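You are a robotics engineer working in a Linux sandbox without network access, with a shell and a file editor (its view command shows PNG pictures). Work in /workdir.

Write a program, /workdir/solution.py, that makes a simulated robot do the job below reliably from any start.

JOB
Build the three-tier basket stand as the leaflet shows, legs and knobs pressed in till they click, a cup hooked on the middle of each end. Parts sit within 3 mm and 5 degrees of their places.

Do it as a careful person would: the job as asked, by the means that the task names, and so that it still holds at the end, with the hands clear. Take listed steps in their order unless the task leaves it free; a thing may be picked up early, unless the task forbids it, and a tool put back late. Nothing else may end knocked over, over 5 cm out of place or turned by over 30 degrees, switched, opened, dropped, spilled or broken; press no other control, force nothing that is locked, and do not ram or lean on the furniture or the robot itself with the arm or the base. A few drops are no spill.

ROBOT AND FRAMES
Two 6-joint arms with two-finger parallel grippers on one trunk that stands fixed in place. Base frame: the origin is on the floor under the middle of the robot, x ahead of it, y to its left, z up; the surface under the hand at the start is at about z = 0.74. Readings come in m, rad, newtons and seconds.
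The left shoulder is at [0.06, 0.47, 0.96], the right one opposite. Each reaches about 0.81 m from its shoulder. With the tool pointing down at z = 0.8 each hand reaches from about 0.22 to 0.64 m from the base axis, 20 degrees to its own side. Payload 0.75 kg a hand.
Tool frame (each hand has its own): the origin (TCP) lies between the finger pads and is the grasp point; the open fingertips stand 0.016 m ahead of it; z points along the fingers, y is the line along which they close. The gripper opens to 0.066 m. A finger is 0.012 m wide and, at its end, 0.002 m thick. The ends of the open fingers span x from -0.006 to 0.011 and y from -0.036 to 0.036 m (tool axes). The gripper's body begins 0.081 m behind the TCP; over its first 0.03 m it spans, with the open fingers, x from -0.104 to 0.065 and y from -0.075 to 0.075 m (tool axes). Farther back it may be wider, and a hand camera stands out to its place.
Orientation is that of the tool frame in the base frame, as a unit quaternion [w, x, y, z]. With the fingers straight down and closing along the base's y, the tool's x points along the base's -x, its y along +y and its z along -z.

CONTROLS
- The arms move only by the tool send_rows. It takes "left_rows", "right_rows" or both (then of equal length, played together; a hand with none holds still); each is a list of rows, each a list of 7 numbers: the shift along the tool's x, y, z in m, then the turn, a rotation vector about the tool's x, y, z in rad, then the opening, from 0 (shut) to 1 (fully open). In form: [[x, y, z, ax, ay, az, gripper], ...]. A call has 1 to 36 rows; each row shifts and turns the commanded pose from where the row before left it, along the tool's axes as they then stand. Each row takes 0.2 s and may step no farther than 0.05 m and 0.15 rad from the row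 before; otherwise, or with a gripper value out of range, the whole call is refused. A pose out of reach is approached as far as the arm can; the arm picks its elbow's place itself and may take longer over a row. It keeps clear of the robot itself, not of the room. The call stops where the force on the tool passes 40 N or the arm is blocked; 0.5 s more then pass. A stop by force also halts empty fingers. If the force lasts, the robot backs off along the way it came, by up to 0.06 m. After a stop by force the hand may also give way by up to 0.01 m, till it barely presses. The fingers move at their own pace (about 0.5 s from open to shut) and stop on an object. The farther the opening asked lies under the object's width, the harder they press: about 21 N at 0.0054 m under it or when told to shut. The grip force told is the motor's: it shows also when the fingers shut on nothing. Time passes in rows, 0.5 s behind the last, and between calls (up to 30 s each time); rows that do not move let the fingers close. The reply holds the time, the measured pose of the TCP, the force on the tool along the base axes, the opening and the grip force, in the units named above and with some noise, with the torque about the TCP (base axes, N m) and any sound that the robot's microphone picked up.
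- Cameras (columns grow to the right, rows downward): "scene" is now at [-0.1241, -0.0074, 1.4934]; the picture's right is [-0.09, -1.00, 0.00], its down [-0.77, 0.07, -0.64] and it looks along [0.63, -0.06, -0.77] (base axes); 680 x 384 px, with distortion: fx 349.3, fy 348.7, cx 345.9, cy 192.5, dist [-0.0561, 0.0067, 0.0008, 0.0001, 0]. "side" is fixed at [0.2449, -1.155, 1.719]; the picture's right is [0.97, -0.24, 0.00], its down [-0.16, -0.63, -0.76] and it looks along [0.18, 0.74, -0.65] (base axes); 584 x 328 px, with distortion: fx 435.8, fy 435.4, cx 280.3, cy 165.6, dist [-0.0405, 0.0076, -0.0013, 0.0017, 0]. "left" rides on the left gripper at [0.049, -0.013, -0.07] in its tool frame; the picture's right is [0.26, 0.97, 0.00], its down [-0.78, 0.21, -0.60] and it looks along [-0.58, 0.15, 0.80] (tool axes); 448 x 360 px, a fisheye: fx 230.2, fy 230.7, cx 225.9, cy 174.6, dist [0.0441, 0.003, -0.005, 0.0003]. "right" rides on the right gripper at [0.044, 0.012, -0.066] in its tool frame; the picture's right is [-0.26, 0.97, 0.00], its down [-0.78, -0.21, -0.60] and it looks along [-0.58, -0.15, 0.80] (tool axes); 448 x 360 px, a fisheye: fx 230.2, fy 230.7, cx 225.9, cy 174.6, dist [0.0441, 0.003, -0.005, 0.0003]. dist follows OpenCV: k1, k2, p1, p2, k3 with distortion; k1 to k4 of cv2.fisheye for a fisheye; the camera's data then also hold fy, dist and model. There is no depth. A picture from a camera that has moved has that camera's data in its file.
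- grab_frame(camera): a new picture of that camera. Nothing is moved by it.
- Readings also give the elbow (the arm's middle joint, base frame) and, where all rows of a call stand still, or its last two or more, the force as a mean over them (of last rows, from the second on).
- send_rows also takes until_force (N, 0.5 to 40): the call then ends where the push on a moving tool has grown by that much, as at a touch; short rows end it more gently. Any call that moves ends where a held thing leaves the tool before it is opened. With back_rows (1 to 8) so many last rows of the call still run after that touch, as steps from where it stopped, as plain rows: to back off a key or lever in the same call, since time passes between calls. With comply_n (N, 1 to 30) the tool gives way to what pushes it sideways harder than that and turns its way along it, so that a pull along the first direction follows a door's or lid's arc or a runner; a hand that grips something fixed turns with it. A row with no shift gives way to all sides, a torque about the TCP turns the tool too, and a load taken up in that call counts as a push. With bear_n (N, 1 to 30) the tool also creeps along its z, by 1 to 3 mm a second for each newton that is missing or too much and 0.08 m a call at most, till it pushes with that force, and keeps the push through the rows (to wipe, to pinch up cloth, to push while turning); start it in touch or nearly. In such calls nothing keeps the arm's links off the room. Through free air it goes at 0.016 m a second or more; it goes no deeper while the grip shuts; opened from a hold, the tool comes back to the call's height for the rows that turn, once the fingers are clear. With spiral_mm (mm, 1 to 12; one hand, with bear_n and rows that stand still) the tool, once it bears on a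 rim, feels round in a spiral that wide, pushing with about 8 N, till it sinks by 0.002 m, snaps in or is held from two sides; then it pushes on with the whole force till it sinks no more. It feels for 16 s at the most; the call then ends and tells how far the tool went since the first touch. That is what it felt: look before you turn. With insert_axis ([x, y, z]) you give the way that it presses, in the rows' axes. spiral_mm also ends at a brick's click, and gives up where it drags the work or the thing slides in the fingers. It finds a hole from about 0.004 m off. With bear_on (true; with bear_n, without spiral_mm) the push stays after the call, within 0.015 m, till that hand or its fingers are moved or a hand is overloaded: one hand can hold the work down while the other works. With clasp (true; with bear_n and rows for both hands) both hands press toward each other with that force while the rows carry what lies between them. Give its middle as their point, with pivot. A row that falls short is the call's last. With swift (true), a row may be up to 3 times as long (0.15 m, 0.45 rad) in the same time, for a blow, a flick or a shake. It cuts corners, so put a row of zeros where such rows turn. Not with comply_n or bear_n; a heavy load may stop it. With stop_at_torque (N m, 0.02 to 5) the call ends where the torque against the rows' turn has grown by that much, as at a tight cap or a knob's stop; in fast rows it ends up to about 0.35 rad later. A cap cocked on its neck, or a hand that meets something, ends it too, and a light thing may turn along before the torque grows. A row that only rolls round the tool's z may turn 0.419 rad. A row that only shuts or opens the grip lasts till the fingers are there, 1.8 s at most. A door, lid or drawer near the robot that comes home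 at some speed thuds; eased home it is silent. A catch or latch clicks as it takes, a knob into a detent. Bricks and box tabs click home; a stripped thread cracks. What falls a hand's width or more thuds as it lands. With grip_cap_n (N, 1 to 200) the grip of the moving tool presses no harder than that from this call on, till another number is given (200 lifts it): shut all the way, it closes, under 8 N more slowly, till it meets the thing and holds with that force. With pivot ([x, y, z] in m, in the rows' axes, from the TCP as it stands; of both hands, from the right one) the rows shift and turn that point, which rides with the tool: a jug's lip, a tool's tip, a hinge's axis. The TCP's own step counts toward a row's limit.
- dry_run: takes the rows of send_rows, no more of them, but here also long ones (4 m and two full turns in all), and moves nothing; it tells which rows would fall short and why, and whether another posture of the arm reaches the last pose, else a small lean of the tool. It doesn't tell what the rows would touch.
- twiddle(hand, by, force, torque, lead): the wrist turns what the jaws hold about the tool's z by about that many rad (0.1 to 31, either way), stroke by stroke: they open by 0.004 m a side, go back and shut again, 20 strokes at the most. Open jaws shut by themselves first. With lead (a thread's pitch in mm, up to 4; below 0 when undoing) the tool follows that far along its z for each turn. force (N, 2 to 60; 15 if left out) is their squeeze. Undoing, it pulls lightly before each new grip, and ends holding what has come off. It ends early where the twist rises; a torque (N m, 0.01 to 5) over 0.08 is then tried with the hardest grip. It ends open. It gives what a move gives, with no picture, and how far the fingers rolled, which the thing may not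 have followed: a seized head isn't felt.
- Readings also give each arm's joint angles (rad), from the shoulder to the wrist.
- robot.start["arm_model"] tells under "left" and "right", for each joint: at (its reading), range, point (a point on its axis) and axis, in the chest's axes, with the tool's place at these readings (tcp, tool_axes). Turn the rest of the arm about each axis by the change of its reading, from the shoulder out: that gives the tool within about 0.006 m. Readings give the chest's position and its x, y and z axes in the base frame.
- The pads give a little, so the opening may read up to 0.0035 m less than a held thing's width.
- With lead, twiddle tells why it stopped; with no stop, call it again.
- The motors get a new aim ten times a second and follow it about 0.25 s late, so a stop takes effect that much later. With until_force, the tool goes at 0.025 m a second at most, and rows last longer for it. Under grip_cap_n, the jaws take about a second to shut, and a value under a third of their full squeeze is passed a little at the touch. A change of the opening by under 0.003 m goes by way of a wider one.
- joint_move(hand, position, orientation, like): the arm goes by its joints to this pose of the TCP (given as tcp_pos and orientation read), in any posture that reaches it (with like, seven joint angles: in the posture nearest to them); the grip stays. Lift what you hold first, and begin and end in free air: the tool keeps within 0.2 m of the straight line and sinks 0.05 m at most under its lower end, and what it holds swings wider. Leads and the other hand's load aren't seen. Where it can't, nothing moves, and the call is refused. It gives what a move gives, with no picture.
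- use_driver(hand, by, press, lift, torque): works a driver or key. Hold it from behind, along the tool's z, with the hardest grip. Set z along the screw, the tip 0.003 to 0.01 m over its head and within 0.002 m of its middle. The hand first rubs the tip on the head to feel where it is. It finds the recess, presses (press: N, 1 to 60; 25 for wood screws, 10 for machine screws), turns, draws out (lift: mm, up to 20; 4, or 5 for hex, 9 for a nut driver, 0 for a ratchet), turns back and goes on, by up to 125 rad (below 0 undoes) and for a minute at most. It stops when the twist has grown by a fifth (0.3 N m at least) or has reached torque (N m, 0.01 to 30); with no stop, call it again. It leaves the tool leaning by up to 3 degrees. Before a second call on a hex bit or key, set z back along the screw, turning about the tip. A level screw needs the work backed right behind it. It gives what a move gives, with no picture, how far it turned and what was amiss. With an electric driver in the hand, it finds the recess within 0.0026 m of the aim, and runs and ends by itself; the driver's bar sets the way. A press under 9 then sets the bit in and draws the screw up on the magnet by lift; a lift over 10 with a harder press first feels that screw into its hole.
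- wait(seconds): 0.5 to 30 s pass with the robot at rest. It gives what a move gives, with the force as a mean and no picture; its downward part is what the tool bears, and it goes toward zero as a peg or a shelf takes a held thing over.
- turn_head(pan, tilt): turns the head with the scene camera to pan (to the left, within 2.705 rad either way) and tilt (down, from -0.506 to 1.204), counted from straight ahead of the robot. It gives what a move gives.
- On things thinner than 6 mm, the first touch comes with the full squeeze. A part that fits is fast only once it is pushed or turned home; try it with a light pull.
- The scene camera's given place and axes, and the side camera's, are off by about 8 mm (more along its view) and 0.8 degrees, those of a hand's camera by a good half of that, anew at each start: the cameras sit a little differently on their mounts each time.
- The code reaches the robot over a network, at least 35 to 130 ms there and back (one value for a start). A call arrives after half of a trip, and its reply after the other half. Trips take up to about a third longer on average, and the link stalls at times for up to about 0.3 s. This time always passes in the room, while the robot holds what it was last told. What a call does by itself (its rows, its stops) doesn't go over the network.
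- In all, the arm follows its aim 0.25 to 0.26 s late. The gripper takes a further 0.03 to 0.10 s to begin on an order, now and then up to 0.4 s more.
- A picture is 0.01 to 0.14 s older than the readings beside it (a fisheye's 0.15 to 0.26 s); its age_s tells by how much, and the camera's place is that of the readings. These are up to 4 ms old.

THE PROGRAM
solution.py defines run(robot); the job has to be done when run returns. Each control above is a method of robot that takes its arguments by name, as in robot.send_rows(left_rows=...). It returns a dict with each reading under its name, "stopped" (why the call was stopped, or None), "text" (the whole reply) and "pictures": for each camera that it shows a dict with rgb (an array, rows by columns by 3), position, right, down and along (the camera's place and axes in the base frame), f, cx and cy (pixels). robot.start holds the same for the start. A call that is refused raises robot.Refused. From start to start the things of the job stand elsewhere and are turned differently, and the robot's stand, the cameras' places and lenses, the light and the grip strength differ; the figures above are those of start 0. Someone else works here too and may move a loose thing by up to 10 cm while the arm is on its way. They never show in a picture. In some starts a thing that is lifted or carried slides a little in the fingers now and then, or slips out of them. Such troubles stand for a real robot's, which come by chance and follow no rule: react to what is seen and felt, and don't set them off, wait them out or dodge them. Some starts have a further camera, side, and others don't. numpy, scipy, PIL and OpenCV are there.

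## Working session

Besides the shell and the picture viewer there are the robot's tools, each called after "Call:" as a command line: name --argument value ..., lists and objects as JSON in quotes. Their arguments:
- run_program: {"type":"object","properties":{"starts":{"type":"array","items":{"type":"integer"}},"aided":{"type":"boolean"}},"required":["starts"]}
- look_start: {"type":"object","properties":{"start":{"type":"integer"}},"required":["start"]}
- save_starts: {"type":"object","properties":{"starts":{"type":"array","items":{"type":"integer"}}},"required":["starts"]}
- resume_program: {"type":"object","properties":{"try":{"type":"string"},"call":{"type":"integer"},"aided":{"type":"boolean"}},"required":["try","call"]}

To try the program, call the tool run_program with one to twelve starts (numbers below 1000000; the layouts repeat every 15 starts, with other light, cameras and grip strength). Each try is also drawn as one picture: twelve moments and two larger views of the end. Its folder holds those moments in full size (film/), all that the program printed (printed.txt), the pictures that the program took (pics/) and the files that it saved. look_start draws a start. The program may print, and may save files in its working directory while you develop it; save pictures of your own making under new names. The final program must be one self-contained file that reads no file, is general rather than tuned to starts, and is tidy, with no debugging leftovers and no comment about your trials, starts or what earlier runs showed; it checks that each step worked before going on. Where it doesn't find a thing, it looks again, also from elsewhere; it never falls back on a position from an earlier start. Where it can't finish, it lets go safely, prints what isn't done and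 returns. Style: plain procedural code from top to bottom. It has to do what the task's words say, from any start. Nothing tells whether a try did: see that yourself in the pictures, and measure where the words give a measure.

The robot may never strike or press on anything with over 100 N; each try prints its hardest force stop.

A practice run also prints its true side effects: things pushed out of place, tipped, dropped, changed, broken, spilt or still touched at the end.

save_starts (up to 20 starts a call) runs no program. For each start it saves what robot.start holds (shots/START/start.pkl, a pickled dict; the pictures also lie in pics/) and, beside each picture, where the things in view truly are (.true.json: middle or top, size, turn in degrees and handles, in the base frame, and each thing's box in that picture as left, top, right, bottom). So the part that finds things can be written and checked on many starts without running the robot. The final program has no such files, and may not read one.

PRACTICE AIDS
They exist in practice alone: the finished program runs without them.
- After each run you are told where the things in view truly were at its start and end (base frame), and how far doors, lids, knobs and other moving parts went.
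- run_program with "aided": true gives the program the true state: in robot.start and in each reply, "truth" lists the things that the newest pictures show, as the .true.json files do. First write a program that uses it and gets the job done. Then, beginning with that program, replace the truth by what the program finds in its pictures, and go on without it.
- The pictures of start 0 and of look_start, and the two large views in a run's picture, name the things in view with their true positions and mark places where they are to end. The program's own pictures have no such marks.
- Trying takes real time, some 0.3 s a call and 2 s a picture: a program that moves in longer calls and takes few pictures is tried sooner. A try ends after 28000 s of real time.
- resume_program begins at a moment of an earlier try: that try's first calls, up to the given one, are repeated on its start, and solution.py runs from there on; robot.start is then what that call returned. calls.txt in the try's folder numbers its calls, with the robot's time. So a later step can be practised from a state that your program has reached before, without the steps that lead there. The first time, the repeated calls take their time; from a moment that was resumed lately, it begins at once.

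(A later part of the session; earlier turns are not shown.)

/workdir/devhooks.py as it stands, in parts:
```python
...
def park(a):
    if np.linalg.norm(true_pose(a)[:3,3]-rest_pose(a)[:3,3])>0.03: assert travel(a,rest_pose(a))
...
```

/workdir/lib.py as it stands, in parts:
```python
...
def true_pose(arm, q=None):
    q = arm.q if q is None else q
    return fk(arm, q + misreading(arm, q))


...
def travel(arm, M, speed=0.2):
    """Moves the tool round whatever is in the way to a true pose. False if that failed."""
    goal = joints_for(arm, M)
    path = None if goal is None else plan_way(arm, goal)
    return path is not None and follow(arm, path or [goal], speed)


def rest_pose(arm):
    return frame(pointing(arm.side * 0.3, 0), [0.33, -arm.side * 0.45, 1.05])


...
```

```bash
cd /workdir && cat src/e_plan.py src/f_look.py
```

```text
# ---------------------------------------------------------------- the parts and the room

LEG_LENGTH, PEG_LENGTH, TIER = 0.086, 0.012, 0.095
CUP_HALF, CUP_HEIGHT, HOOK_REACH = np.array([0.0175, 0.025]), 0.045, 0.0255
BOUNDS = {"leg": ([-0.01, -0.01, 0], [0.01, 0.01, LEG_LENGTH]), "knob": ([-0.01, -0.01, 0], [0.01, 0.01, 0.03]),
          "cup": ([-CUP_HALF[0], -CUP_HALF[1], 0], [HOOK_REACH, CUP_HALF[1], CUP_HEIGHT]),
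          "basket": ([*-HALF, 0], [*HALF, RIM])}

parts = []
baskets = {}
scenery = []


def lattice(low, high, step):
    axes = [np.linspace(a, b, 1 + int(np.ceil((b - a) / step))) for a, b in zip(low, high)]
    return np.stack(np.meshgrid(*axes), -1).reshape(-1, 3)


def balls(centres, radius):
    return np.c_[centres, np.full(len(centres), radius)]


def open_box(half, height, step):
    P = lattice([*-half, 0.002], [*half, height - 0.002], step)
    return balls(P[(P[:, 2] < 0.003) | np.any(np.abs(P[:, :2]) > half - 1e-4, axis=1)], 0.002)


BALLS = {"leg": balls(lattice([0, 0, 0.008], [0, 0, 0.078], 0.008), 0.009),
         "knob": balls(lattice([0, 0, 0.008], [0, 0, 0.021], 0.008), 0.01),
         "cup": np.vstack([open_box(CUP_HALF - 0.002, CUP_HEIGHT, 0.01),
                           balls(lattice([0.023, -0.01, 0.03], [0.023, 0.01, 0.042], 0.007), 0.003)]),
         "basket": np.vstack([open_box(WALL, RIM, 0.011), balls(TUBES - 0.007 * EZ, 0.008)])}


def new_part(kind, pose, colour=None):
    part = SimpleNamespace(kind=kind, pose=pose, colour=colour, name=(colour + " " if colour else "") + kind, fitted=False)
    parts.append(part)
    return part


def placed(shape, pose):
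    return np.c_[app(pose, shape[:, :3]), shape[:, 3]]


def obstacles(*without):
    """Balls that cover what stands in the room."""
    left_out = list(without) + [arm.held for arm in arms.values()]
    return np.vstack([np.zeros((0, 4))] + scenery + [placed(BALLS[p.kind], p.pose) for p in parts
                                if p.pose is not None and not any(p is x for x in left_out)])


def box(low, high):
    """The six planes of a box; a point's height over the highest is its distance."""
    return np.c_[np.vstack([np.eye(3), -np.eye(3)]), np.r_[np.negative(high), low]]


def box_corners(low, high):
    return np.array(list(itertools.product(*zip(low, high))), float)


def finger(opening, s):
    planes = np.array([[1, 0, 0.2, -0.0122], [-1, 0, 0.35, -0.0067], [0, s, 0.42, -0.0082 - opening / 2],
                       [0, -s, 0, opening / 2], [0, 0, 1, -0.015], [0, 0, -1, -0.081]])
    return planes / np.linalg.norm(planes[:, :3], axis=1, keepdims=True)


HAND_BOXES = [([-0.104, -0.075, -0.125], [0.065, 0.075, -0.081]), ([0.03, -0.025, -0.081], [0.06, 0.025, -0.06]),
              ([-0.045, -0.045, -0.24], [0.045, 0.045, -0.125])]
HAND_PLANES = [box(*b) for b in HAND_BOXES]
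HAND_CORNERS = np.vstack([box_corners(*b) for b in HAND_BOXES])
BODY_MARGIN = 0.004


def clearance(M, opening, room, load=None):
    """How far the hand at a true pose stays from the room; load is a held part and its pose in the tool."""
    P = app(inv(M), room[:, :3])
    near = (np.abs(P + [0, 0, 0.06]) < (0.21 if load is None or load[0].kind != "basket" else 0.33)).all(1)
    P, radius = np.c_[P[near], np.ones(near.sum())], room[near, 3]
    shapes = [finger(opening, 1), finger(opening, -1)] + [p + [0, 0, 0, -BODY_MARGIN] for p in HAND_PLANES]
    corners = [HAND_CORNERS, box_corners([-0.002, -opening / 2, 0.015], [0.01, opening / 2, 0.015])]
    if load is not None:
        shapes.append(box(*BOUNDS[load[0].kind]) @ inv(load[1]))
        corners.append(app(load[1], box_corners(*BOUNDS[load[0].kind])))
    over_table = app(M, np.vstack(corners))[:, 2].min() - TABLE_HEIGHT - MAT_THICKNESS
    return ((np.array(shapes) @ P.T).max(1) - radius).min(initial=over_table)


def arm_balls(arm):
    """Balls that cover an arm's forearm and hand."""
    M, points, _ = chain(arm, arm.q)
    return np.vstack([balls(np.linspace(points[2], points[3], 7), 0.05), balls(np.linspace(points[3], M[:3, 3], 6), 0.05),
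                      balls(app(M, HAND_CORNERS[:8] * [0.7, 0.7, 1]), 0.04)])


# ---------------------------------------------------------------- planning

PAD, FINGERTIP = np.array([0.003, 0, 0]), np.array([0.004, 0, 0.0095])


def hold(point, azimuth, tilt, opening, cost, at=PAD):
    """A grasp: the tool's pose in the part's frame, and the opening with which to come and go."""
    R = pointing(azimuth, tilt)
    return SimpleNamespace(pose=frame(R, point - R @ at), opening=opening, cost=cost)


ACROSS, ALONG = (-np.pi / 2, np.pi / 2), (0, np.pi)
GRASPS = {
    "leg": [hold(0.052 * EZ, 0, t, 0.034, abs(t - 0.5)) for t in np.arange(0.2, 1.11, 0.1)],
    "knob": [hold(0.0197 * EZ, 0, t, 0.038, 0.5 * abs(t - 0.4), FINGERTIP) for t in np.arange(0, 0.81, 0.1)],
    "basket": [hold([x, s * WALL[1], 0.027], a, t, 0.026, 6 * abs(x) + 0.3 * t)
               for x in (-0.05, -0.025, 0, 0.025, 0.05) for s in (-1, 1) for a in ALONG for t in (0, 0.2, 0.4, 0.6)]
    + [hold([s * WALL[0], y, 0.027], a, t, 0.026, 0.3 + 6 * abs(y) + 0.3 * t)
       for y in (-0.02, 0, 0.02) for s in (-1, 1) for a in ACROSS for t in (0, 0.2, 0.4, 0.6)],
    "cup": [hold([0, 0, 0.033], a, t, 0.066, 0.3 * t) for a in ALONG for t in (0, 0.2, 0.4, 0.6, 0.8)]
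    + [hold([0.004, 0, 0.036], a, t, 0.06, 0.3 + 0.3 * t, FINGERTIP) for a in ACROSS for t in (0, 0.2, 0.4, 0.6, 0.8)],
}
SPINS = {"leg": 36, "knob": 36, "basket": 2, "cup": 1}


def strain(arm, M):
    """How awkward a true pose is for an arm; infinite if it is out of reach."""
    q = ik(arm, M)
    room = np.minimum(q - LOWEST, HIGHEST - q)
    if room.min() < 0:
        return np.inf
    return 0.25 * q[3] ** 2 + 0.03 * q[5] ** 2 + np.exp(-room / 0.12).sum()


def backed(M, distance):
    return moved(M, -distance * M[:3, 2])


def best_stance(arm, part, grasp, pose, room):
    """The cost and the part's pose, of all that look alike, at which a grasp is easiest."""
    count = SPINS[part.kind]
    alike = [pose @ frame(rot_z(2 * np.pi * k / count)) for k in range(count)]
    best = (np.inf, None)
    for cost, k in sorted((strain(arm, P @ grasp.pose), k) for k, P in enumerate(alike)):
        if cost >= best[0]:
            break
        M = alike[k] @ grasp.pose
        ways = [M, backed(M, 0.025), backed(M, 0.05), moved(M, 0.025 * EZ)]
        free = min(clearance(W, grasp.opening, room) for W in ways)
        if free > 0.001:
            cost = max(strain(arm, W) for W in ways) + 3 * np.exp(-free / 0.003)
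            best = min(best, (cost, alike[k]), key=lambda b: b[0])
    return best


def plan_carry(part, goal, start=None):
    """The best way for one hand to take a part and set it at a goal, or None."""
    room, plans = obstacles(part), []
    for arm, grasp in itertools.product(arms.values(), GRASPS[part.kind]):
        taking, source = best_stance(arm, part, grasp, part.pose if start is None else start, room)
        if source is not None:
            setting, target = best_stance(arm, part, grasp, goal, room)
            if target is not None:
                plans.append(SimpleNamespace(cost=grasp.cost + taking + setting, arm=arm, grasp=grasp,
                                             source=source, target=target))
    return min(plans, key=lambda p: p.cost, default=None)


def free_way(arm, path, room, margins):
    load = None if arm.held is None else (arm.held, arm.in_hand)
    for a, b in zip(path, path[1:]):
        for q in np.linspace(a, b, 2 + int(np.abs(b - a).max() / 0.035))[1:]:
            M = true_pose(arm, q)
            wanted = min(least + 0.25 * np.linalg.norm(M[:3, 3] - place) for place, least in margins)
            if clearance(M, arm.opening, room, load) < min(wanted, 0.022):
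                return False
    return True


def plan_way(arm, goal):
    """Joint angles that lead through free air to the goal's, or None."""
    room = np.vstack([obstacles()] + [arm_balls(a) for a in arms.values() if a is not arm])
    load = None if arm.held is None else (arm.held, arm.in_hand)
    margins, detours = [], []
    for q in (arm.q, goal):
        M = true_pose(arm, q)
        margins.append((M[:3, 3], clearance(M, arm.opening, room, load) - 0.004))
        inward = unit((arm.shoulder - M[:3, 3]) * [1, 1, 0])
        steps = [up * EZ + back * inward for up in (0, 0.04, 0.09, 0.15, 0.23, 0.3) for back in (0, 0.05, 0.12, 0.2)]
        stops = [joints_for(arm, moved(M, step)) for step in steps[1:]]
        detours.append([q] + [s for s in stops if s is not None])
    if margins[1][1] < -0.004:
        return None
    outs = [q for q in detours[0] if free_way(arm, [arm.q, q], room, margins)]
    ins = [q for q in detours[1] if free_way(arm, [q, goal], room, margins)]
    paths = [[arm.q, a, b, goal] for a in outs for b in ins]
    for path in sorted(paths, key=lambda p: np.linalg.norm(np.diff(p, axis=0) * [1, 1, 1, 0.3, 0.5, 0.2], axis=1).sum()):
        if free_way(arm, path[1:3], room, margins):
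            return [b for a, b in zip(path, path[1:]) if np.any(a != b)]
    return None


def travel(arm, M, speed=0.2):
    """Moves the tool round whatever is in the way to a true pose. False if that failed."""
    goal = joints_for(arm, M)
    path = None if goal is None else plan_way(arm, goal)
    return path is not None and follow(arm, path or [goal], speed)


def rest_pose(arm):
    return frame(pointing(arm.side * 0.3, 0), [0.33, -arm.side * 0.45, 1.05])


def seat(basket, corner):
    """The pose of a leg or knob in a basket's tube."""
    return basket.pose @ frame(p=TUBES[corner] - PEG_LENGTH * EZ)


def hanger(basket, end):
    """The pose of a cup that hangs on the middle of a basket's end."""
    return basket.pose @ frame(rot_z(np.pi * (end > 0)), [end * (HALF[0] + CUP_HALF[0] + 0.0005), 0, RIM - 0.0428])
# ---------------------------------------------------------------- looking

def view_pose(arm, point, azimuth, tilt, distance, roll=0.0):
    """The tool's pose at which its camera sees a point just clear of the fingers."""
    R = pointing(azimuth, tilt, roll)
    return frame(R, point - R @ (arm.mount[:3, 3] + distance * np.array([-0.24, 0, 0.97])))


def views(arm, point, distances=(0.19, 0.24, 0.3), tilts=(0.15, 0.35, 0.55, 0.75)):
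    """Free poses from which to look at a point, the easiest first."""
    room = np.vstack([obstacles()] + [arm_balls(a) for a in arms.values() if a is not arm])
    load = None if arm.held is None else (arm.held, arm.in_hand)
    found = []
    for turn, tilt, distance in itertools.product((0, -0.5, 0.5, -1, 1), tilts, distances):
        M = view_pose(arm, point, heading(point - arm.shoulder) + turn, tilt, distance)
        cost = strain(arm, M) + 6 * distance + 0.5 * tilt + 0.2 * abs(turn)
        if cost < np.inf and clearance(M, arm.opening, room, load) > 0.025:
            found.append((cost, M))
    return [M for _, M in sorted(found, key=lambda f: f[0])]


MAP_STEP = 0.002
MAP = np.stack(np.meshgrid(np.arange(0.16, 0.86, MAP_STEP), np.arange(-0.74, 0.74, MAP_STEP), indexing="ij"), -1)


def map_at(height):
    return np.dstack([MAP, np.full(MAP.shape[:2], height)])


def disc(width):
    size = int(width / MAP_STEP) | 1
    return cv2.getStructuringElement(cv2.MORPH_ELLIPSE, (size, size))


def spot_basket(picture, colour):
    """The rough pose of a basket on the table, from its colour; or None."""
    P = app(inv(eye(picture)), map_at(TABLE_HEIGHT + MAT_THICKNESS + RIM / 2))
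    share = paint(picture, colour) / (picture["rgb"].max(2) + np.float32(10))
    mask = (pixels(share, project(picture, P)) > 0.28) & in_picture(picture, P, 0)
    mask = cv2.morphologyEx(cv2.morphologyEx(mask.astype(np.uint8), cv2.MORPH_CLOSE, disc(0.014)), cv2.MORPH_OPEN, disc(0.03))
    count, labels, stats, _ = cv2.connectedComponentsWithStats(mask)
    for k in 1 + np.argsort(-stats[1:, cv2.CC_STAT_AREA]):
        centre, size, angle = cv2.minAreaRect(MAP[labels == k].astype(np.float32))
        if 0.17 < max(size) < 0.27 and 0.11 < min(size) < 0.21:
            return frame(rot_z(np.radians(angle + 90 * (size[1] > size[0]))), [*centre, TABLE_HEIGHT + MAT_THICKNESS])
    return None


def park(arm):
    if np.linalg.norm(true_pose(arm)[:3, 3] - rest_pose(arm)[:3, 3]) > 0.03:
        travel(arm, rest_pose(arm))


def find_basket(colour):
    """Looks round with the head for a basket that stands on the table."""
    for pan in (0, 0.45, -0.45):
        note(robot.turn_head(pan=pan, tilt=0.88))
        note(robot.wait(seconds=0.5))
        pose = spot_basket(grab("scene"), colour)
        if pose is not None:
            return pose
    raise GiveUp("the %s basket isn't to be seen" % colour)


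def tour(arm, middle):
    """Poses from which a hand's camera sees its half of the table."""
    poses = []
    for x, y, tilt in ((-0.14, 0.44, -0.2), (0.08, 0.44, 0.25), (0.08, 0.22, 0.3), (-0.14, 0.22, -0.1), (-0.15, 0.02, 0.1)):
        point = middle + [x, -arm.side * y, 0]
        choices = [view_pose(arm, point, heading(point - arm.shoulder), tilt + more, 0.3) for more in (0, 0.15, 0.3, 0.45)]
        poses += [M for M in choices if strain(arm, M) < 0.6][:1]
    return poses


def varied_views(arm, point, count, chance):
    """Poses that see a point from all kinds of sides."""
    poses = []
    for _ in range(3000):
        M = view_pose(arm, point, heading(point - arm.shoulder) + chance.uniform(-0.9, 0.9), chance.uniform(-0.2, 0.8),
                      chance.uniform(0.19, 0.3), chance.uniform(-1, 1) * (1.3 if len(poses) % 2 else 0.3))
        lowest = min(M[2, 3] - 0.015, app(M, HAND_CORNERS)[:, 2].min())
        if strain(arm, M) < 1.2 and lowest > TABLE_HEIGHT + 0.14 and app(M, HAND_CORNERS)[:, 0].max() < baskets["pink"].pose[0, 3] + 0.12:
            poses.append(M)
        if len(poses) == count:
            break
    return poses


def trusted(sighting):
    """Whether enough of a basket was matched to rule out a slip along its grid."""
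    return sighting is not None and sighting.count[0] >= 30 and (sighting.count[1] > 0 or sighting.count[2] >= 4)


def measure_arms():
    """Both hands look over the table; their pictures give the arms' errors and the baskets' places."""
    pictures, chance = [], np.random.default_rng(0)
    middle = baskets["pink"].pose[:3, 3]
    for arm in arms.values():
        own = min((baskets["yellow"], baskets["green"]), key=lambda b: np.linalg.norm(b.pose[:3, 3] - arm.shoulder))
        taken = []
        for M in varied_views(arm, own.pose[:3, 3], 2, chance) + tour(arm, middle) + varied_views(arm, middle, 7, chance):
            if travel(arm, M):
                taken.append(snap(arm))
        park(arm)
        if not taken or not find_mount(arm, taken):
            raise GiveUp("the %s camera doesn't show its fingers" % arm.name)
        pictures += taken
    for _ in range(2):
        sightings = [see_basket(p, b.colour, b.pose) for p in pictures for b in baskets.values()
                     if np.linalg.norm(eye(p)[:3, 3] - b.pose[:3, 3]) < 0.42]
        sightings = [s for s in sightings if trusted(s)]
        if any(sum(s.picture["hand"] == name for s in sightings) < 4 for name in arms):
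            raise GiveUp("the hands' cameras don't see the baskets")
        misfit = calibrate(sightings)
        print(len(sightings), np.sort(misfit)[[len(misfit) // 2, -3, -2, -1]])
    return pictures
```

```bash
cd /workdir && cat devhooks.py build.py exp11.py mont.py
```

```text
# ---- dev hooks
import pickle, time, sys, os
np.set_printoptions(linewidth=200, suppress=True, precision=1)
DEV = SimpleNamespace(calls=0, pics=[], truth=None, t=0)
class Tap:
    def __init__(s, r): s.r = r; s.start = r.start; s.Refused = r.Refused
    def __getattr__(s, n):
        f = getattr(s.r, n)
        def g(**k):
            DEV.calls += 1; r = f(**k)
            if r.get('truth'): DEV.truth = r['truth']
            if 't' in r: DEV.t = r['t']
            DEV.reply = r
            return r
        return g
_snap = snap
def snap(arm):
    p = _snap(arm); p['call'] = DEV.calls; p['truth'] = DEV.truth; DEV.pics.append(p); return p
STATE = ['arms', 'baskets', 'parts', 'scenery', 'stand']
def checkpoint(name):
    g = globals(); pickle.dump({k: g[k] for k in STATE if k in g}, open(f'ck_{name}.pkl', 'wb')); print('CHECKPOINT', name, 'call', DEV.calls, 't', DEV.t)
def restore(r, path):
    global robot
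    robot = r; g = globals()
    for k, v in pickle.load(open(path, 'rb')).items():
        if isinstance(v, dict): g[k].clear(); g[k].update(v)
        elif isinstance(v, list): g[k][:] = v
        else: g[k].__dict__.update(v.__dict__)
def dump(): pickle.dump(DEV.pics, open('pics.pkl', 'wb'))
def truth(name, near=None):
    c = [t for t in DEV.truth if name in t['name']]
    return c if near is None else min(c, key=lambda t: np.linalg.norm(np.subtract(t['centre'][:len(near)], near)))
def mm(v): return np.round(np.asarray(v) * 1000, 1)
def go(a,M,speed=0.2):
    assert joints_for(a,M) is not None, ('unreachable',ik(a,M))
    return follow(a,line(a,M),speed)
def jgo(a,M,speed=0.2):
    q=joints_for(a,M); assert q is not None, ('unreachable',ik(a,M))
    return follow(a,[q],speed)
def resume(r,path):
    r=Tap(r); DEV.truth=r.start.get('truth'); restore(r,'/workdir/runs/'+path); note(r.start); return r
def rectify(pic,origin,e1,e2,w,h,step=0.0002):
    x,y=np.meshgrid(np.arange(-w,w+1e-9,step),np.arange(h,-h-1e-9,-step))
    P=np.asarray(origin)+x[...,None]*e1+y[...,None]*e2
    im=np.ascontiguousarray(pixels(pic['rgb'],project(pic,app(inv(eye(pic)),P))))
    for k in range(-int(h*100),int(h*100)+1):
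        v=int(round((h-k*0.01)/step)); cv2.line(im,(0,v),(8,v),(255,255,0),1); cv2.putText(im,'%.0f'%(np.dot(origin,e2)*1000+k*10),(9,v+4),0,0.35,(255,255,0),1)
    for k in range(-int(w*100),int(w*100)+1):
        u=int(round((w+k*0.01)/step)); cv2.line(im,(u,0),(u,8),(255,255,0),1)
    return im
def side_view(pic,c,w,h,step=0.0002):
    d=unit((np.asarray(c)-eye(pic)[:3,3])*[1,1,0]); return rectify(pic,c,np.cross(d,EZ),EZ,w,h,step)
def save_row(name,ims):
    H=max(i.shape[0] for i in ims); cv2.imwrite(name,np.hstack([np.pad(i,((0,H-i.shape[0]),(0,3),(0,0))) for i in ims])[...,::-1])
def tpose(t,off=(0,0.002,0)):
    return frame(rot_z(np.radians(t['yaw'])),np.array([*t['centre'][:2],t['foot_top_z'][0]])+off)
def hear():
    h=list(heard); heard.clear(); return h
def push(a,F,q0=None):
    q0=a.q if q0 is None else q0
    return q0+play(a,q0)[0]+jacobian(a,q0)[:3].T@F/STIFFNESS
def tell(t): return '%s %s yaw %.0f tilt %d z %s'%(t['name'][:6],t['centre'],t['yaw'],t['tilt'],t['foot_top_z'])
def dcarry(part,goal):
    t0=time.process_time(); p=plan_carry(part,goal); a=p.arm; G=p.source@p.grasp.pose
    print('plan',a.name,'cost %.2f'%p.cost,'tilt %.2f'%(np.pi-lean(G)),ik(a,G),ik(a,p.target@p.grasp.pose),'%.1fs'%(time.process_time()-t0))
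    for o in arms.values():
        if o is not a and np.linalg.norm(true_pose(o)[:3,3]-rest_pose(o)[:3,3])>0.03: assert travel(o,rest_pose(o))
    set_grip(a,p.grasp.opening)
    assert travel(a,backed(G,0.05)); snap(a); settle(a,G); set_grip(a,0); print('opening',a.opening)
    a.held=part; a.in_hand=inv(true_pose(a))@p.source
    go(a,moved(G,0.025*EZ),0.06); snap(a)
    return p
def dsight(a,b,guess=None,**k):
    guess=b.pose if guess is None else guess
    assert travel(a,views(a,guess[:3,3]+0.02*EZ,**k)[0]); pic=snap(a); s=see_basket(pic,b.colour,guess); M=eye(pic)@s.pose
    print('sight',b.colour,s.count,mm(gap(inv(guess)@M))); return M,pic
def dstand(a,b):
    M=level(dsight(a,b)[0]); D=M@inv(b.pose)
    for p in parts:
        if p.fitted: p.pose=D@p.pose
def park(a):
    if np.linalg.norm(true_pose(a)[:3,3]-rest_pose(a)[:3,3])>0.03: assert travel(a,rest_pose(a))
def dinsert(part,b,c):
    p=dcarry(part,seat(b,c)); a=p.arm; old=seat(b,c); dstand(a,b); T=seat(b,c)@inv(old)@p.target; H=T@inv(a.in_hand); tip=a.in_hand[:3,3]
    assert travel(a,moved(H,0.025*EZ)); settle(a,moved(H,0.015*EZ),point=tip); snap(a)
    go(a,moved(H,0.001*EZ),0.03); print(mm(app(true_pose(a),tip)-T[:3,3]),a.force,hear(),end=' | ')
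    for F in(4,7,10,13):
        send(a,[push(a,-F*EZ)],0.03,rest=1); print(F,mm(app(true_pose(a),tip)-T[:3,3]),a.force[2],hear(),end=' | ')
    send(a,[push(a,0*EZ)],0.03,rest=1)
    set_grip(a,p.grasp.opening); a.held=None; part.pose=T; part.fitted=True; go(a,backed(true_pose(a),0.05),0.1); snap(a); print(tell(truth(part.kind,T[:3,3])))
def loadpic(path):
    import json
    d=json.load(open(path[:-4]+'.json')); p=dict(d); p['rgb']=cv2.imread(path)[...,::-1].copy(); h=path[:-4].split('_')[-1]; p['file']=path
    if h in arms: p.update(hand=h,q=ik(arms[h],camera_frame(p)@inv(arms[h].stated_mount)))
    return p
def run(r):
    try: test(r)
    finally: dump()
import sys,glob
parts=[open(f).read().rstrip('\n')+'\n' for f in sorted(glob.glob('/workdir/src/*.py'))]
dev=open('/workdir/devhooks.py').read()
open('/workdir/lib.py','w').write('\n\n'.join(parts+[dev]))
if len(sys.argv)>1: parts+=[dev,open(sys.argv[1]).read()]
open('/workdir/solution.py','w').write('\n\n'.join(parts))
def test(r):
    r=Tap(r); DEV.truth=r.start.get('truth'); begin(r)
    for a in arms.values(): park(a)
    for c in('pink','yellow','green'): baskets[c]=new_part('basket',find_basket(c),c)
    rough={c:b.pose for c,b in baskets.items()}
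    pics=measure_arms()
    print(len(pics),[(c,mm(gap(inv(b.pose)@rough[c]))[[0,1,5]]) for c,b in baskets.items()])
    for a in arms.values(): print(np.degrees(a.offset),a.flex*1000)
    checkpoint('cal')
import sys, cv2, numpy as np
# mont.py out cols scale files...
out,cols,sc=sys.argv[1],int(sys.argv[2]),float(sys.argv[3])
ims=[]
for f in sys.argv[4:]:
    crop=None
    if '@' in f: f,c=f.split('@'); crop=list(map(int,c.split(',')))
    im=cv2.imread(f)
    if crop: im=im[crop[1]:crop[3],crop[0]:crop[2]]
    im=cv2.resize(im,None,fx=sc,fy=sc,interpolation=cv2.INTER_CUBIC if sc>=1 else cv2.INTER_AREA)
    cv2.putText(im,f.split('/')[-1][:-4],(3,14),0,0.5,(0,255,255),1)
    ims.append(im)
H=max(i.shape[0] for i in ims);W=max(i.shape[1] for i in ims)
ims=[cv2.copyMakeBorder(i,0,H-i.shape[0],0,W-i.shape[1],0) for i in ims]
while len(ims)%cols: ims.append(ims[0]*0)
cv2.imwrite(out,np.vstack([np.hstack(ims[i:i+cols]) for i in range(0,len(ims),cols)]))
```

View /workdir/start0/pics/000_scene.png

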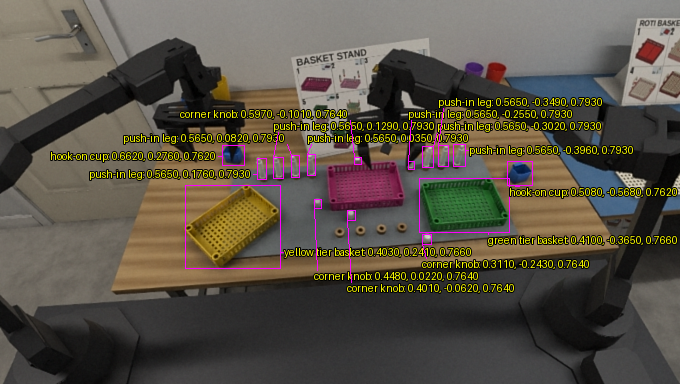

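```bash
cd /workdir && python3 - <<'E'
import re
s=open('devhooks.py').read()
s=s.replace('''def park(a):
    if np.linalg.norm(true_pose(a)[:3,3]-rest_pose(a)[:3,3])>0.03: assert travel(a,rest_pose(a))
''','')
open('devhooks.py','w').write(s)
E
python3 build.py exp11.py; ls runs/022_start0 runs/022_start0/pics | head -60; du -sh runs; df -h /workdir | tail -1
```

```text
runs/022_start0:
calls.txt
ck_cal.pkl
film
film.png
pics
pics.pkl
printed.txt
solution.py

runs/022_start0/pics:
000_left.json
000_left.png
000_right.json
000_right.png
000_scene.json
000_scene.png
000_side.json
000_side.png
008_scene.json
008_scene.png
011_scene.json
011_scene.png
014_scene.json
014_scene.png
016_left.json
016_left.png
019_left.json
019_left.png
021_left.json
021_left.png
024_left.json
024_left.png
026_left.json
026_left.png
029_left.json
029_left.png
031_left.json
031_left.png
033_left.json
033_left.png
036_left.json
036_left.png
039_left.json
039_left.png
041_left.json
041_left.png
044_left.json
044_left.png
046_left.json
046_left.png
049_left.json
049_left.png
053_right.json
053_right.png
055_right.json
055_right.png
058_right.json
058_right.png
060_right.json
494M	runs
/dev/vda        252G  1.9G   80G   3% /
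```

Call:
run_program --starts '[1,2,3,4,5,6]' --aided true

```text
start 1: the program ran to its end; ended at 114 s after 71 calls; force stops 0; side effects: none; picture: runs/023_start1/film.png
truly, at the start (base frame, m): yellow tier basket middle [0.41, 0.145, 0.766], turned -90.0 degrees; green tier basket middle [0.392, -0.332, 0.766], turned 12.0 degrees; hook-on cup middle [0.557, -0.58, 0.762], turned -173.0 degrees; hook-on cup middle [0.548, 0.298, 0.767], turned -43.0 degrees; push-in leg middle [0.565, 0.035, 0.793], turned -90.0 degrees; push-in leg middle [0.565, 0.082, 0.793], turned -90.0 degrees; push-in leg middle [0.565, 0.129, 0.793], turned -90.0 degrees; push-in leg middle [0.565, 0.176, 0.793], turned -90.0 degrees; push-in leg middle [0.565, -0.255, 0.793], turned -90.0 degrees; push-in leg middle [0.565, -0.302, 0.793], turned -90.0 degrees; push-in leg middle [0.565, -0.349, 0.793], turned -90.0 degrees; push-in leg middle [0.565, -0.396, 0.793], turned -90.0 degrees; corner knob middle [0.35, -0.105, 0.764], turned 98.0 degrees; corner knob middle [0.303, 0.129, 0.755], turned 156.0 degrees; corner knob middle [0.294, -0.065, 0.755], turned 50.0 degrees; corner knob middle [0.378, -0.142, 0.764], turned 16.0 degrees
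truly, at the end (base frame, m): yellow tier basket middle [0.41, 0.145, 0.766], turned -90.0 degrees; green tier basket middle [0.392, -0.332, 0.766], turned 12.0 degrees; hook-on cup middle [0.557, -0.58, 0.762], turned -173.0 degrees; hook-on cup middle [0.548, 0.298, 0.767], turned -43.0 degrees; push-in leg middle [0.565, 0.035, 0.793], turned -90.0 degrees; push-in leg middle [0.565, 0.082, 0.793], turned -90.0 degrees; push-in leg middle [0.565, 0.129, 0.793], turned -90.0 degrees; push-in leg middle [0.565, 0.176, 0.793], turned -90.0 degrees; push-in leg middle [0.565, -0.255, 0.793], turned -90.0 degrees; push-in leg middle [0.565, -0.302, 0.793], turned -90.0 degrees; push-in leg middle [0.565, -0.349, 0.793], turned -90.0 degrees; push-in leg middle [0.565, -0.396, 0.793], turned -90.0 degrees; corner knob middle [0.35, -0.105, 0.764], turned 98.0 degrees; corner knob middle [0.303, 0.129, 0.755], turned 156.0 degrees; corner knob middle [0.294, -0.065, 0.755], turned 50.0 degrees; corner knob middle [0.378, -0.142, 0.764], turned 16.0 degrees
40 [1.9 4.7 4.9 8. ]
40 [1.9 4.7 4.9 8. ]
28 [('pink', array([12.5, 18.6, -4.3])), ('yellow', array([13.4, 15. , -4. ])), ('green', array([-10.9,  19.8,   6.2]))]
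[-0.8  0.3  0.1  1.7  0.6 -0.7] [ 0.  -0.2 -0.1 -0.9 -6.2  0. ]
[ 1.6  0.7  0.1 -4.3 -0.8 -2. ] [ 0.  -0.5 -0.3  1.8 -2.   0. ]
CHECKPOINT cal call 71 t 113.8

start 2: the program ran to its end; ended at 109 s after 71 calls; force stops 0; side effects: none; picture: runs/023_start2/film.png
truly, at the start (base frame, m): yellow tier basket middle [0.373, 0.116, 0.766], turned 88.0 degrees; green tier basket middle [0.391, -0.454, 0.766], turned -175.0 degrees; hook-on cup middle [0.366, -0.257, 0.771], turned -36.0 degrees; hook-on cup middle [0.522, 0.359, 0.762], turned 54.0 degrees; push-in leg middle [0.565, 0.035, 0.793], turned -90.0 degrees; push-in leg middle [0.565, 0.082, 0.793], turned -90.0 degrees; push-in leg middle [0.565, 0.129, 0.793], turned -90.0 degrees; push-in leg middle [0.565, 0.176, 0.793], turned -90.0 degrees; push-in leg middle [0.565, -0.255, 0.793], turned -90.0 degrees; push-in leg middle [0.565, -0.302, 0.793], turned -90.0 degrees; push-in leg middle [0.565, -0.349, 0.793], turned -90.0 degrees; push-in leg middle [0.565, -0.396, 0.793], turned -90.0 degrees; corner knob middle [0.304, -0.229, 0.755], turned 17.0 degrees; corner knob middle [0.604, -0.243, 0.764], turned 10.0 degrees; corner knob middle [0.389, -0.163, 0.764], turned -36.0 degrees; corner knob middle [0.481, 0.044, 0.764], turned -155.0 degrees
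truly, at the end (base frame, m): yellow tier basket middle [0.373, 0.116, 0.766], turned 88.0 degrees; green tier basket middle [0.391, -0.454, 0.766], turned -175.0 degrees; hook-on cup middle [0.366, -0.257, 0.771], turned -36.0 degrees; hook-on cup middle [0.522, 0.359, 0.762], turned 54.0 degrees; push-in leg middle [0.565, 0.035, 0.793], turned -90.0 degrees; push-in leg middle [0.565, 0.082, 0.793], turned -90.0 degrees; push-in leg middle [0.565, 0.129, 0.793], turned -90.0 degrees; push-in leg middle [0.565, 0.176, 0.793], turned -90.0 degrees; push-in leg middle [0.565, -0.255, 0.793], turned -90.0 degrees; push-in leg middle [0.565, -0.302, 0.793], turned -90.0 degrees; push-in leg middle [0.565, -0.349, 0.793], turned -90.0 degrees; push-in leg middle [0.565, -0.396, 0.793], turned -90.0 degrees; corner knob middle [0.304, -0.229, 0.755], turned 17.0 degrees; corner knob middle [0.604, -0.243, 0.764], turned 10.0 degrees; corner knob middle [0.389, -0.163, 0.764], turned -36.0 degrees; corner knob middle [0.481, 0.044, 0.764], turned -155.0 degrees
30 [2.  4.3 5.9 8.8]
30 [2.  4.3 5.9 8.9]
28 [('pink', array([4.1, 0.3, 0.9])), ('yellow', array([5.3, 2.8, 7.8])), ('green', array([ 3.5, 11.1, -1. ]))]
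[ 0.6  0.4 -0.2 -2.  -2.   2.1] [ 0.  -0.  -0.1  1.2 -7.4  0. ]
[ 0.4  1.  -1.  -1.1 -1.5  0.2] [ 0.  -0.4 -0.2 -3.4  1.2  0. ]
CHECKPOINT cal call 71 t 108.8

start 3: the program ran to its end; ended at 116 s after 71 calls; force stops 0; side effects: none; picture: runs/023_start3/film.png
truly, at the start (base frame, m): yellow tier basket middle [0.418, 0.218, 0.766], turned 81.0 degrees; green tier basket middle [0.41, -0.353, 0.766], turned 139.0 degrees; hook-on cup middle [0.615, -0.459, 0.762], turned -48.0 degrees; hook-on cup middle [0.675, 0.354, 0.762], turned -82.0 degrees; push-in leg middle [0.565, 0.085, 0.793], turned -90.0 degrees; push-in leg middle [0.565, 0.132, 0.793], turned -90.0 degrees; push-in leg middle [0.565, 0.179, 0.793], turned -90.0 degrees; push-in leg middle [0.565, 0.226, 0.793], turned -90.0 degrees; push-in leg middle [0.565, -0.205, 0.793], turned -90.0 degrees; push-in leg middle [0.565, -0.252, 0.793], turned -90.0 degrees; push-in leg middle [0.565, -0.299, 0.793], turned -90.0 degrees; push-in leg middle [0.565, -0.346, 0.793], turned -90.0 degrees; corner knob middle [0.299, 0.166, 0.755], turned 67.0 degrees; corner knob middle [0.331, 0.066, 0.764], turned -176.0 degrees; corner knob middle [0.3, 0.117, 0.755], turned -5.0 degrees; corner knob middle [0.608, -0.057, 0.764], turned -64.0 degrees
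truly, at the end (base frame, m): yellow tier basket middle [0.418, 0.218, 0.766], turned 81.0 degrees; green tier basket middle [0.41, -0.353, 0.766], turned 139.0 degrees; hook-on cup middle [0.615, -0.459, 0.762], turned -48.0 degrees; hook-on cup middle [0.675, 0.354, 0.762], turned -82.0 degrees; push-in leg middle [0.565, 0.085, 0.793], turned -90.0 degrees; push-in leg middle [0.565, 0.132, 0.793], turned -90.0 degrees; push-in leg middle [0.565, 0.179, 0.793], turned -90.0 degrees; push-in leg middle [0.565, 0.226, 0.793], turned -90.0 degrees; push-in leg middle [0.565, -0.205, 0.793], turned -90.0 degrees; push-in leg middle [0.565, -0.252, 0.793], turned -90.0 degrees; push-in leg middle [0.565, -0.299, 0.793], turned -90.0 degrees; push-in leg middle [0.565, -0.346, 0.793], turned -90.0 degrees; corner knob middle [0.299, 0.166, 0.755], turned 67.0 degrees; corner knob middle [0.331, 0.066, 0.764], turned -176.0 degrees; corner knob middle [0.3, 0.117, 0.755], turned -5.0 degrees; corner knob middle [0.608, -0.057, 0.764], turned -64.0 degrees
29 [2.  3.7 4.  4.8]
31 [2.1 3.7 4.8 6.5]
28 [('pink', array([ -0.7, -20. ,  34.1])), ('yellow', array([ 7.7, -5.4, 30.6])), ('green', array([-27.3,  -9.5,  25.7]))]
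[-0.4 -0.3  0.6  1.2 -1.  -0.7] [ 0.   0.1 -0.2 -3.5 -4.2  0. ]
[ 0.3  1.  -1.  -1.3  1.2  2.7] [ 0.  -0.4 -0.1 -0.6 -2.9  0. ]
CHECKPOINT cal call 71 t 116.3

start 4: the program ran to its end; ended at 113 s after 71 calls; force stops 0; side effects: none; picture: runs/023_start4/film.png
truly, at the start (base frame, m): yellow tier basket middle [0.36, 0.095, 0.766], turned -90.0 degrees; green tier basket middle [0.308, -0.488, 0.766], turned -90.0 degrees; hook-on cup middle [0.542, -0.593, 0.762], turned 23.0 degrees; hook-on cup middle [0.517, 0.209, 0.771], turned -67.0 degrees; push-in leg middle [0.515, -0.015, 0.793], turned -90.0 degrees; push-in leg middle [0.515, 0.032, 0.793], turned -90.0 degrees; push-in leg middle [0.515, 0.079, 0.793], turned -90.0 degrees; push-in leg middle [0.515, 0.126, 0.793], turned -90.0 degrees; push-in leg middle [0.515, -0.305, 0.793], turned -90.0 degrees; push-in leg middle [0.515, -0.352, 0.793], turned -90.0 degrees; push-in leg middle [0.515, -0.399, 0.793], turned -90.0 degrees; push-in leg middle [0.515, -0.446, 0.793], turned -90.0 degrees; corner knob middle [0.46, 0.067, 0.764], turned -117.0 degrees; corner knob middle [0.263, -0.114, 0.764], turned 16.0 degrees; corner knob middle [0.467, -0.384, 0.764], turned 4.0 degrees; corner knob middle [0.336, -0.125, 0.764], turned -16.0 degrees
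truly, at the end (base frame, m): yellow tier basket middle [0.36, 0.095, 0.766], turned -90.0 degrees; green tier basket middle [0.308, -0.488, 0.766], turned -90.0 degrees; hook-on cup middle [0.542, -0.593, 0.762], turned 23.0 degrees; hook-on cup middle [0.517, 0.209, 0.771], turned -67.0 degrees; push-in leg middle [0.515, -0.015, 0.793], turned -90.0 degrees; push-in leg middle [0.515, 0.032, 0.793], turned -90.0 degrees; push-in leg middle [0.515, 0.079, 0.793], turned -90.0 degrees; push-in leg middle [0.515, 0.126, 0.793], turned -90.0 degrees; push-in leg middle [0.515, -0.305, 0.793], turned -90.0 degrees; push-in leg middle [0.515, -0.352, 0.793], turned -90.0 degrees; push-in leg middle [0.515, -0.399, 0.793], turned -90.0 degrees; push-in leg middle [0.515, -0.446, 0.793], turned -90.0 degrees; corner knob middle [0.46, 0.067, 0.764], turned -117.0 degrees; corner knob middle [0.263, -0.114, 0.764], turned 16.0 degrees; corner knob middle [0.467, -0.384, 0.764], turned 4.0 degrees; corner knob middle [0.336, -0.125, 0.764], turned -16.0 degrees
29 [1.9 3.9 4.2 4.6]
30 [2.  4.4 4.4 4.4]
28 [('pink', array([-9.3,  7.6, -5.5])), ('yellow', array([-3.2,  5.7, -9.2])), ('green', array([-9.2,  8.6, -8.8]))]
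[-0.4 -0.3 -0.2 -0.   0.6  1.8] [ 0.   0.  -0.2  1.  -7.2  0. ]
[ 0.1  0.4 -0.3  0.8 -1.6  1.4] [ 0.  -0.4 -0.1 -2.  -3.   0. ]
CHECKPOINT cal call 71 t 113.4

start 5: the program ran to its end; ended at 117 s after 71 calls; force stops 0; side effects: none; picture: runs/023_start5/film.png
truly, at the start (base frame, m): yellow tier basket middle [0.396, 0.298, 0.766], turned 118.0 degrees; green tier basket middle [0.41, -0.265, 0.766], turned -90.0 degrees; hook-on cup middle [0.52, -0.4, 0.77], turned -167.0 degrees; hook-on cup middle [0.638, 0.364, 0.767], turned -77.0 degrees; push-in leg middle [0.565, 0.135, 0.793], turned -90.0 degrees; push-in leg middle [0.565, 0.182, 0.793], turned -90.0 degrees; push-in leg middle [0.565, 0.229, 0.793], turned -90.0 degrees; push-in leg middle [0.565, 0.276, 0.793], turned -90.0 degrees; push-in leg middle [0.565, -0.155, 0.793], turned -90.0 degrees; push-in leg middle [0.565, -0.202, 0.793], turned -90.0 degrees; push-in leg middle [0.565, -0.249, 0.793], turned -90.0 degrees; push-in leg middle [0.565, -0.296, 0.793], turned -90.0 degrees; corner knob middle [0.298, -0.229, 0.755], turned 8.0 degrees; corner knob middle [0.29, 0.13, 0.755], turned 24.0 degrees; corner knob middle [0.522, 0.131, 0.764], turned -115.0 degrees; corner knob middle [0.51, -0.142, 0.764], turned 161.0 degrees
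truly, at the end (base frame, m): yellow tier basket middle [0.396, 0.298, 0.766], turned 118.0 degrees; green tier basket middle [0.41, -0.265, 0.766], turned -90.0 degrees; hook-on cup middle [0.52, -0.4, 0.77], turned -167.0 degrees; hook-on cup middle [0.638, 0.364, 0.767], turned -77.0 degrees; push-in leg middle [0.565, 0.135, 0.793], turned -90.0 degrees; push-in leg middle [0.565, 0.182, 0.793], turned -90.0 degrees; push-in leg middle [0.565, 0.229, 0.793], turned -90.0 degrees; push-in leg middle [0.565, 0.276, 0.793], turned -90.0 degrees; push-in leg middle [0.565, -0.155, 0.793], turned -90.0 degrees; push-in leg middle [0.565, -0.202, 0.793], turned -90.0 degrees; push-in leg middle [0.565, -0.249, 0.793], turned -90.0 degrees; push-in leg middle [0.565, -0.296, 0.793], turned -90.0 degrees; corner knob middle [0.298, -0.229, 0.755], turned 8.0 degrees; corner knob middle [0.29, 0.13, 0.755], turned 24.0 degrees; corner knob middle [0.522, 0.131, 0.764], turned -115.0 degrees; corner knob middle [0.51, -0.142, 0.764], turned 161.0 degrees
31 [2.3 3.9 4.4 5.5]
32 [2.7 4.2 4.6 5.5]
28 [('pink', array([-12.9, -13.3,  -8. ])), ('yellow', array([-15.8,  -6.3, -36.2])), ('green', array([-10.8,  -7.9, -28.3]))]
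[ 2.6  0.7 -0.4 -9.1 -0.2  4.1] [ 0.   0.3 -0.2 -0.6  1.5  0. ]
[ 0.8  0.9 -0.9 -0.3 -0.8 -1. ] [ 0.  -0.6 -0.3 -3.8 -5.6  0. ]
CHECKPOINT cal call 71 t 116.8

start 6: the program ran to its end; ended at 119 s after 71 calls; force stops 0; side effects: none; picture: runs/023_start6/film.png
truly, at the start (base frame, m): yellow tier basket middle [0.346, 0.241, 0.766], turned -168.0 degrees; green tier basket middle [0.297, -0.367, 0.766], turned 90.0 degrees; hook-on cup middle [0.5, -0.429, 0.771], turned -22.0 degrees; hook-on cup middle [0.643, 0.283, 0.762], turned 125.0 degrees; push-in leg middle [0.515, 0.085, 0.793], turned -90.0 degrees; push-in leg middle [0.515, 0.132, 0.793], turned -90.0 degrees; push-in leg middle [0.515, 0.179, 0.793], turned -90.0 degrees; push-in leg middle [0.515, 0.226, 0.793], turned -90.0 degrees; push-in leg middle [0.515, -0.205, 0.793], turned -90.0 degrees; push-in leg middle [0.515, -0.252, 0.793], turned -90.0 degrees; push-in leg middle [0.515, -0.299, 0.793], turned -90.0 degrees; push-in leg middle [0.515, -0.346, 0.793], turned -90.0 degrees; corner knob middle [0.399, 0.068, 0.764], turned 28.0 degrees; corner knob middle [0.467, -0.276, 0.764], turned -53.0 degrees; corner knob middle [0.559, 0.119, 0.764], turned -99.0 degrees; corner knob middle [0.401, -0.375, 0.764], turned 115.0 degrees
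truly, at the end (base frame, m): yellow tier basket middle [0.346, 0.241, 0.766], turned -168.0 degrees; green tier basket middle [0.297, -0.367, 0.766], turned 90.0 degrees; hook-on cup middle [0.5, -0.429, 0.771], turned -22.0 degrees; hook-on cup middle [0.643, 0.283, 0.762], turned 125.0 degrees; push-in leg middle [0.515, 0.085, 0.793], turned -90.0 degrees; push-in leg middle [0.515, 0.132, 0.793], turned -90.0 degrees; push-in leg middle [0.515, 0.179, 0.793], turned -90.0 degrees; push-in leg middle [0.515, 0.226, 0.793], turned -90.0 degrees; push-in leg middle [0.515, -0.205, 0.793], turned -90.0 degrees; push-in leg middle [0.515, -0.252, 0.793], turned -90.0 degrees; push-in leg middle [0.515, -0.299, 0.793], turned -90.0 degrees; push-in leg middle [0.515, -0.346, 0.793], turned -90.0 degrees; corner knob middle [0.399, 0.068, 0.764], turned 28.0 degrees; corner knob middle [0.467, -0.276, 0.764], turned -53.0 degrees; corner knob middle [0.559, 0.119, 0.764], turned -99.0 degrees; corner knob middle [0.401, -0.375, 0.764], turned 115.0 degrees
26 [1.7 2.5 3.  3.8]
27 [1.8 2.5 3.7 4.1]
28 [('pink', array([ 11.6, -14. ,  21.8])), ('yellow', array([ 7.3, 19.9, 37.6])), ('green', array([  3.1, -16.4,  11.6]))]
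[ 0.9  0.6 -0.4 -0.7 -1.7  2. ] [ 0.  -0.  -0.1 -1.4 -5.   0. ]
[-0.1  0.6 -0.2 -1.5  1.1 -0.6] [ 0.  -0.4 -0.2  1.4 -1.5  0. ]
CHECKPOINT cal call 71 t 119.2
```

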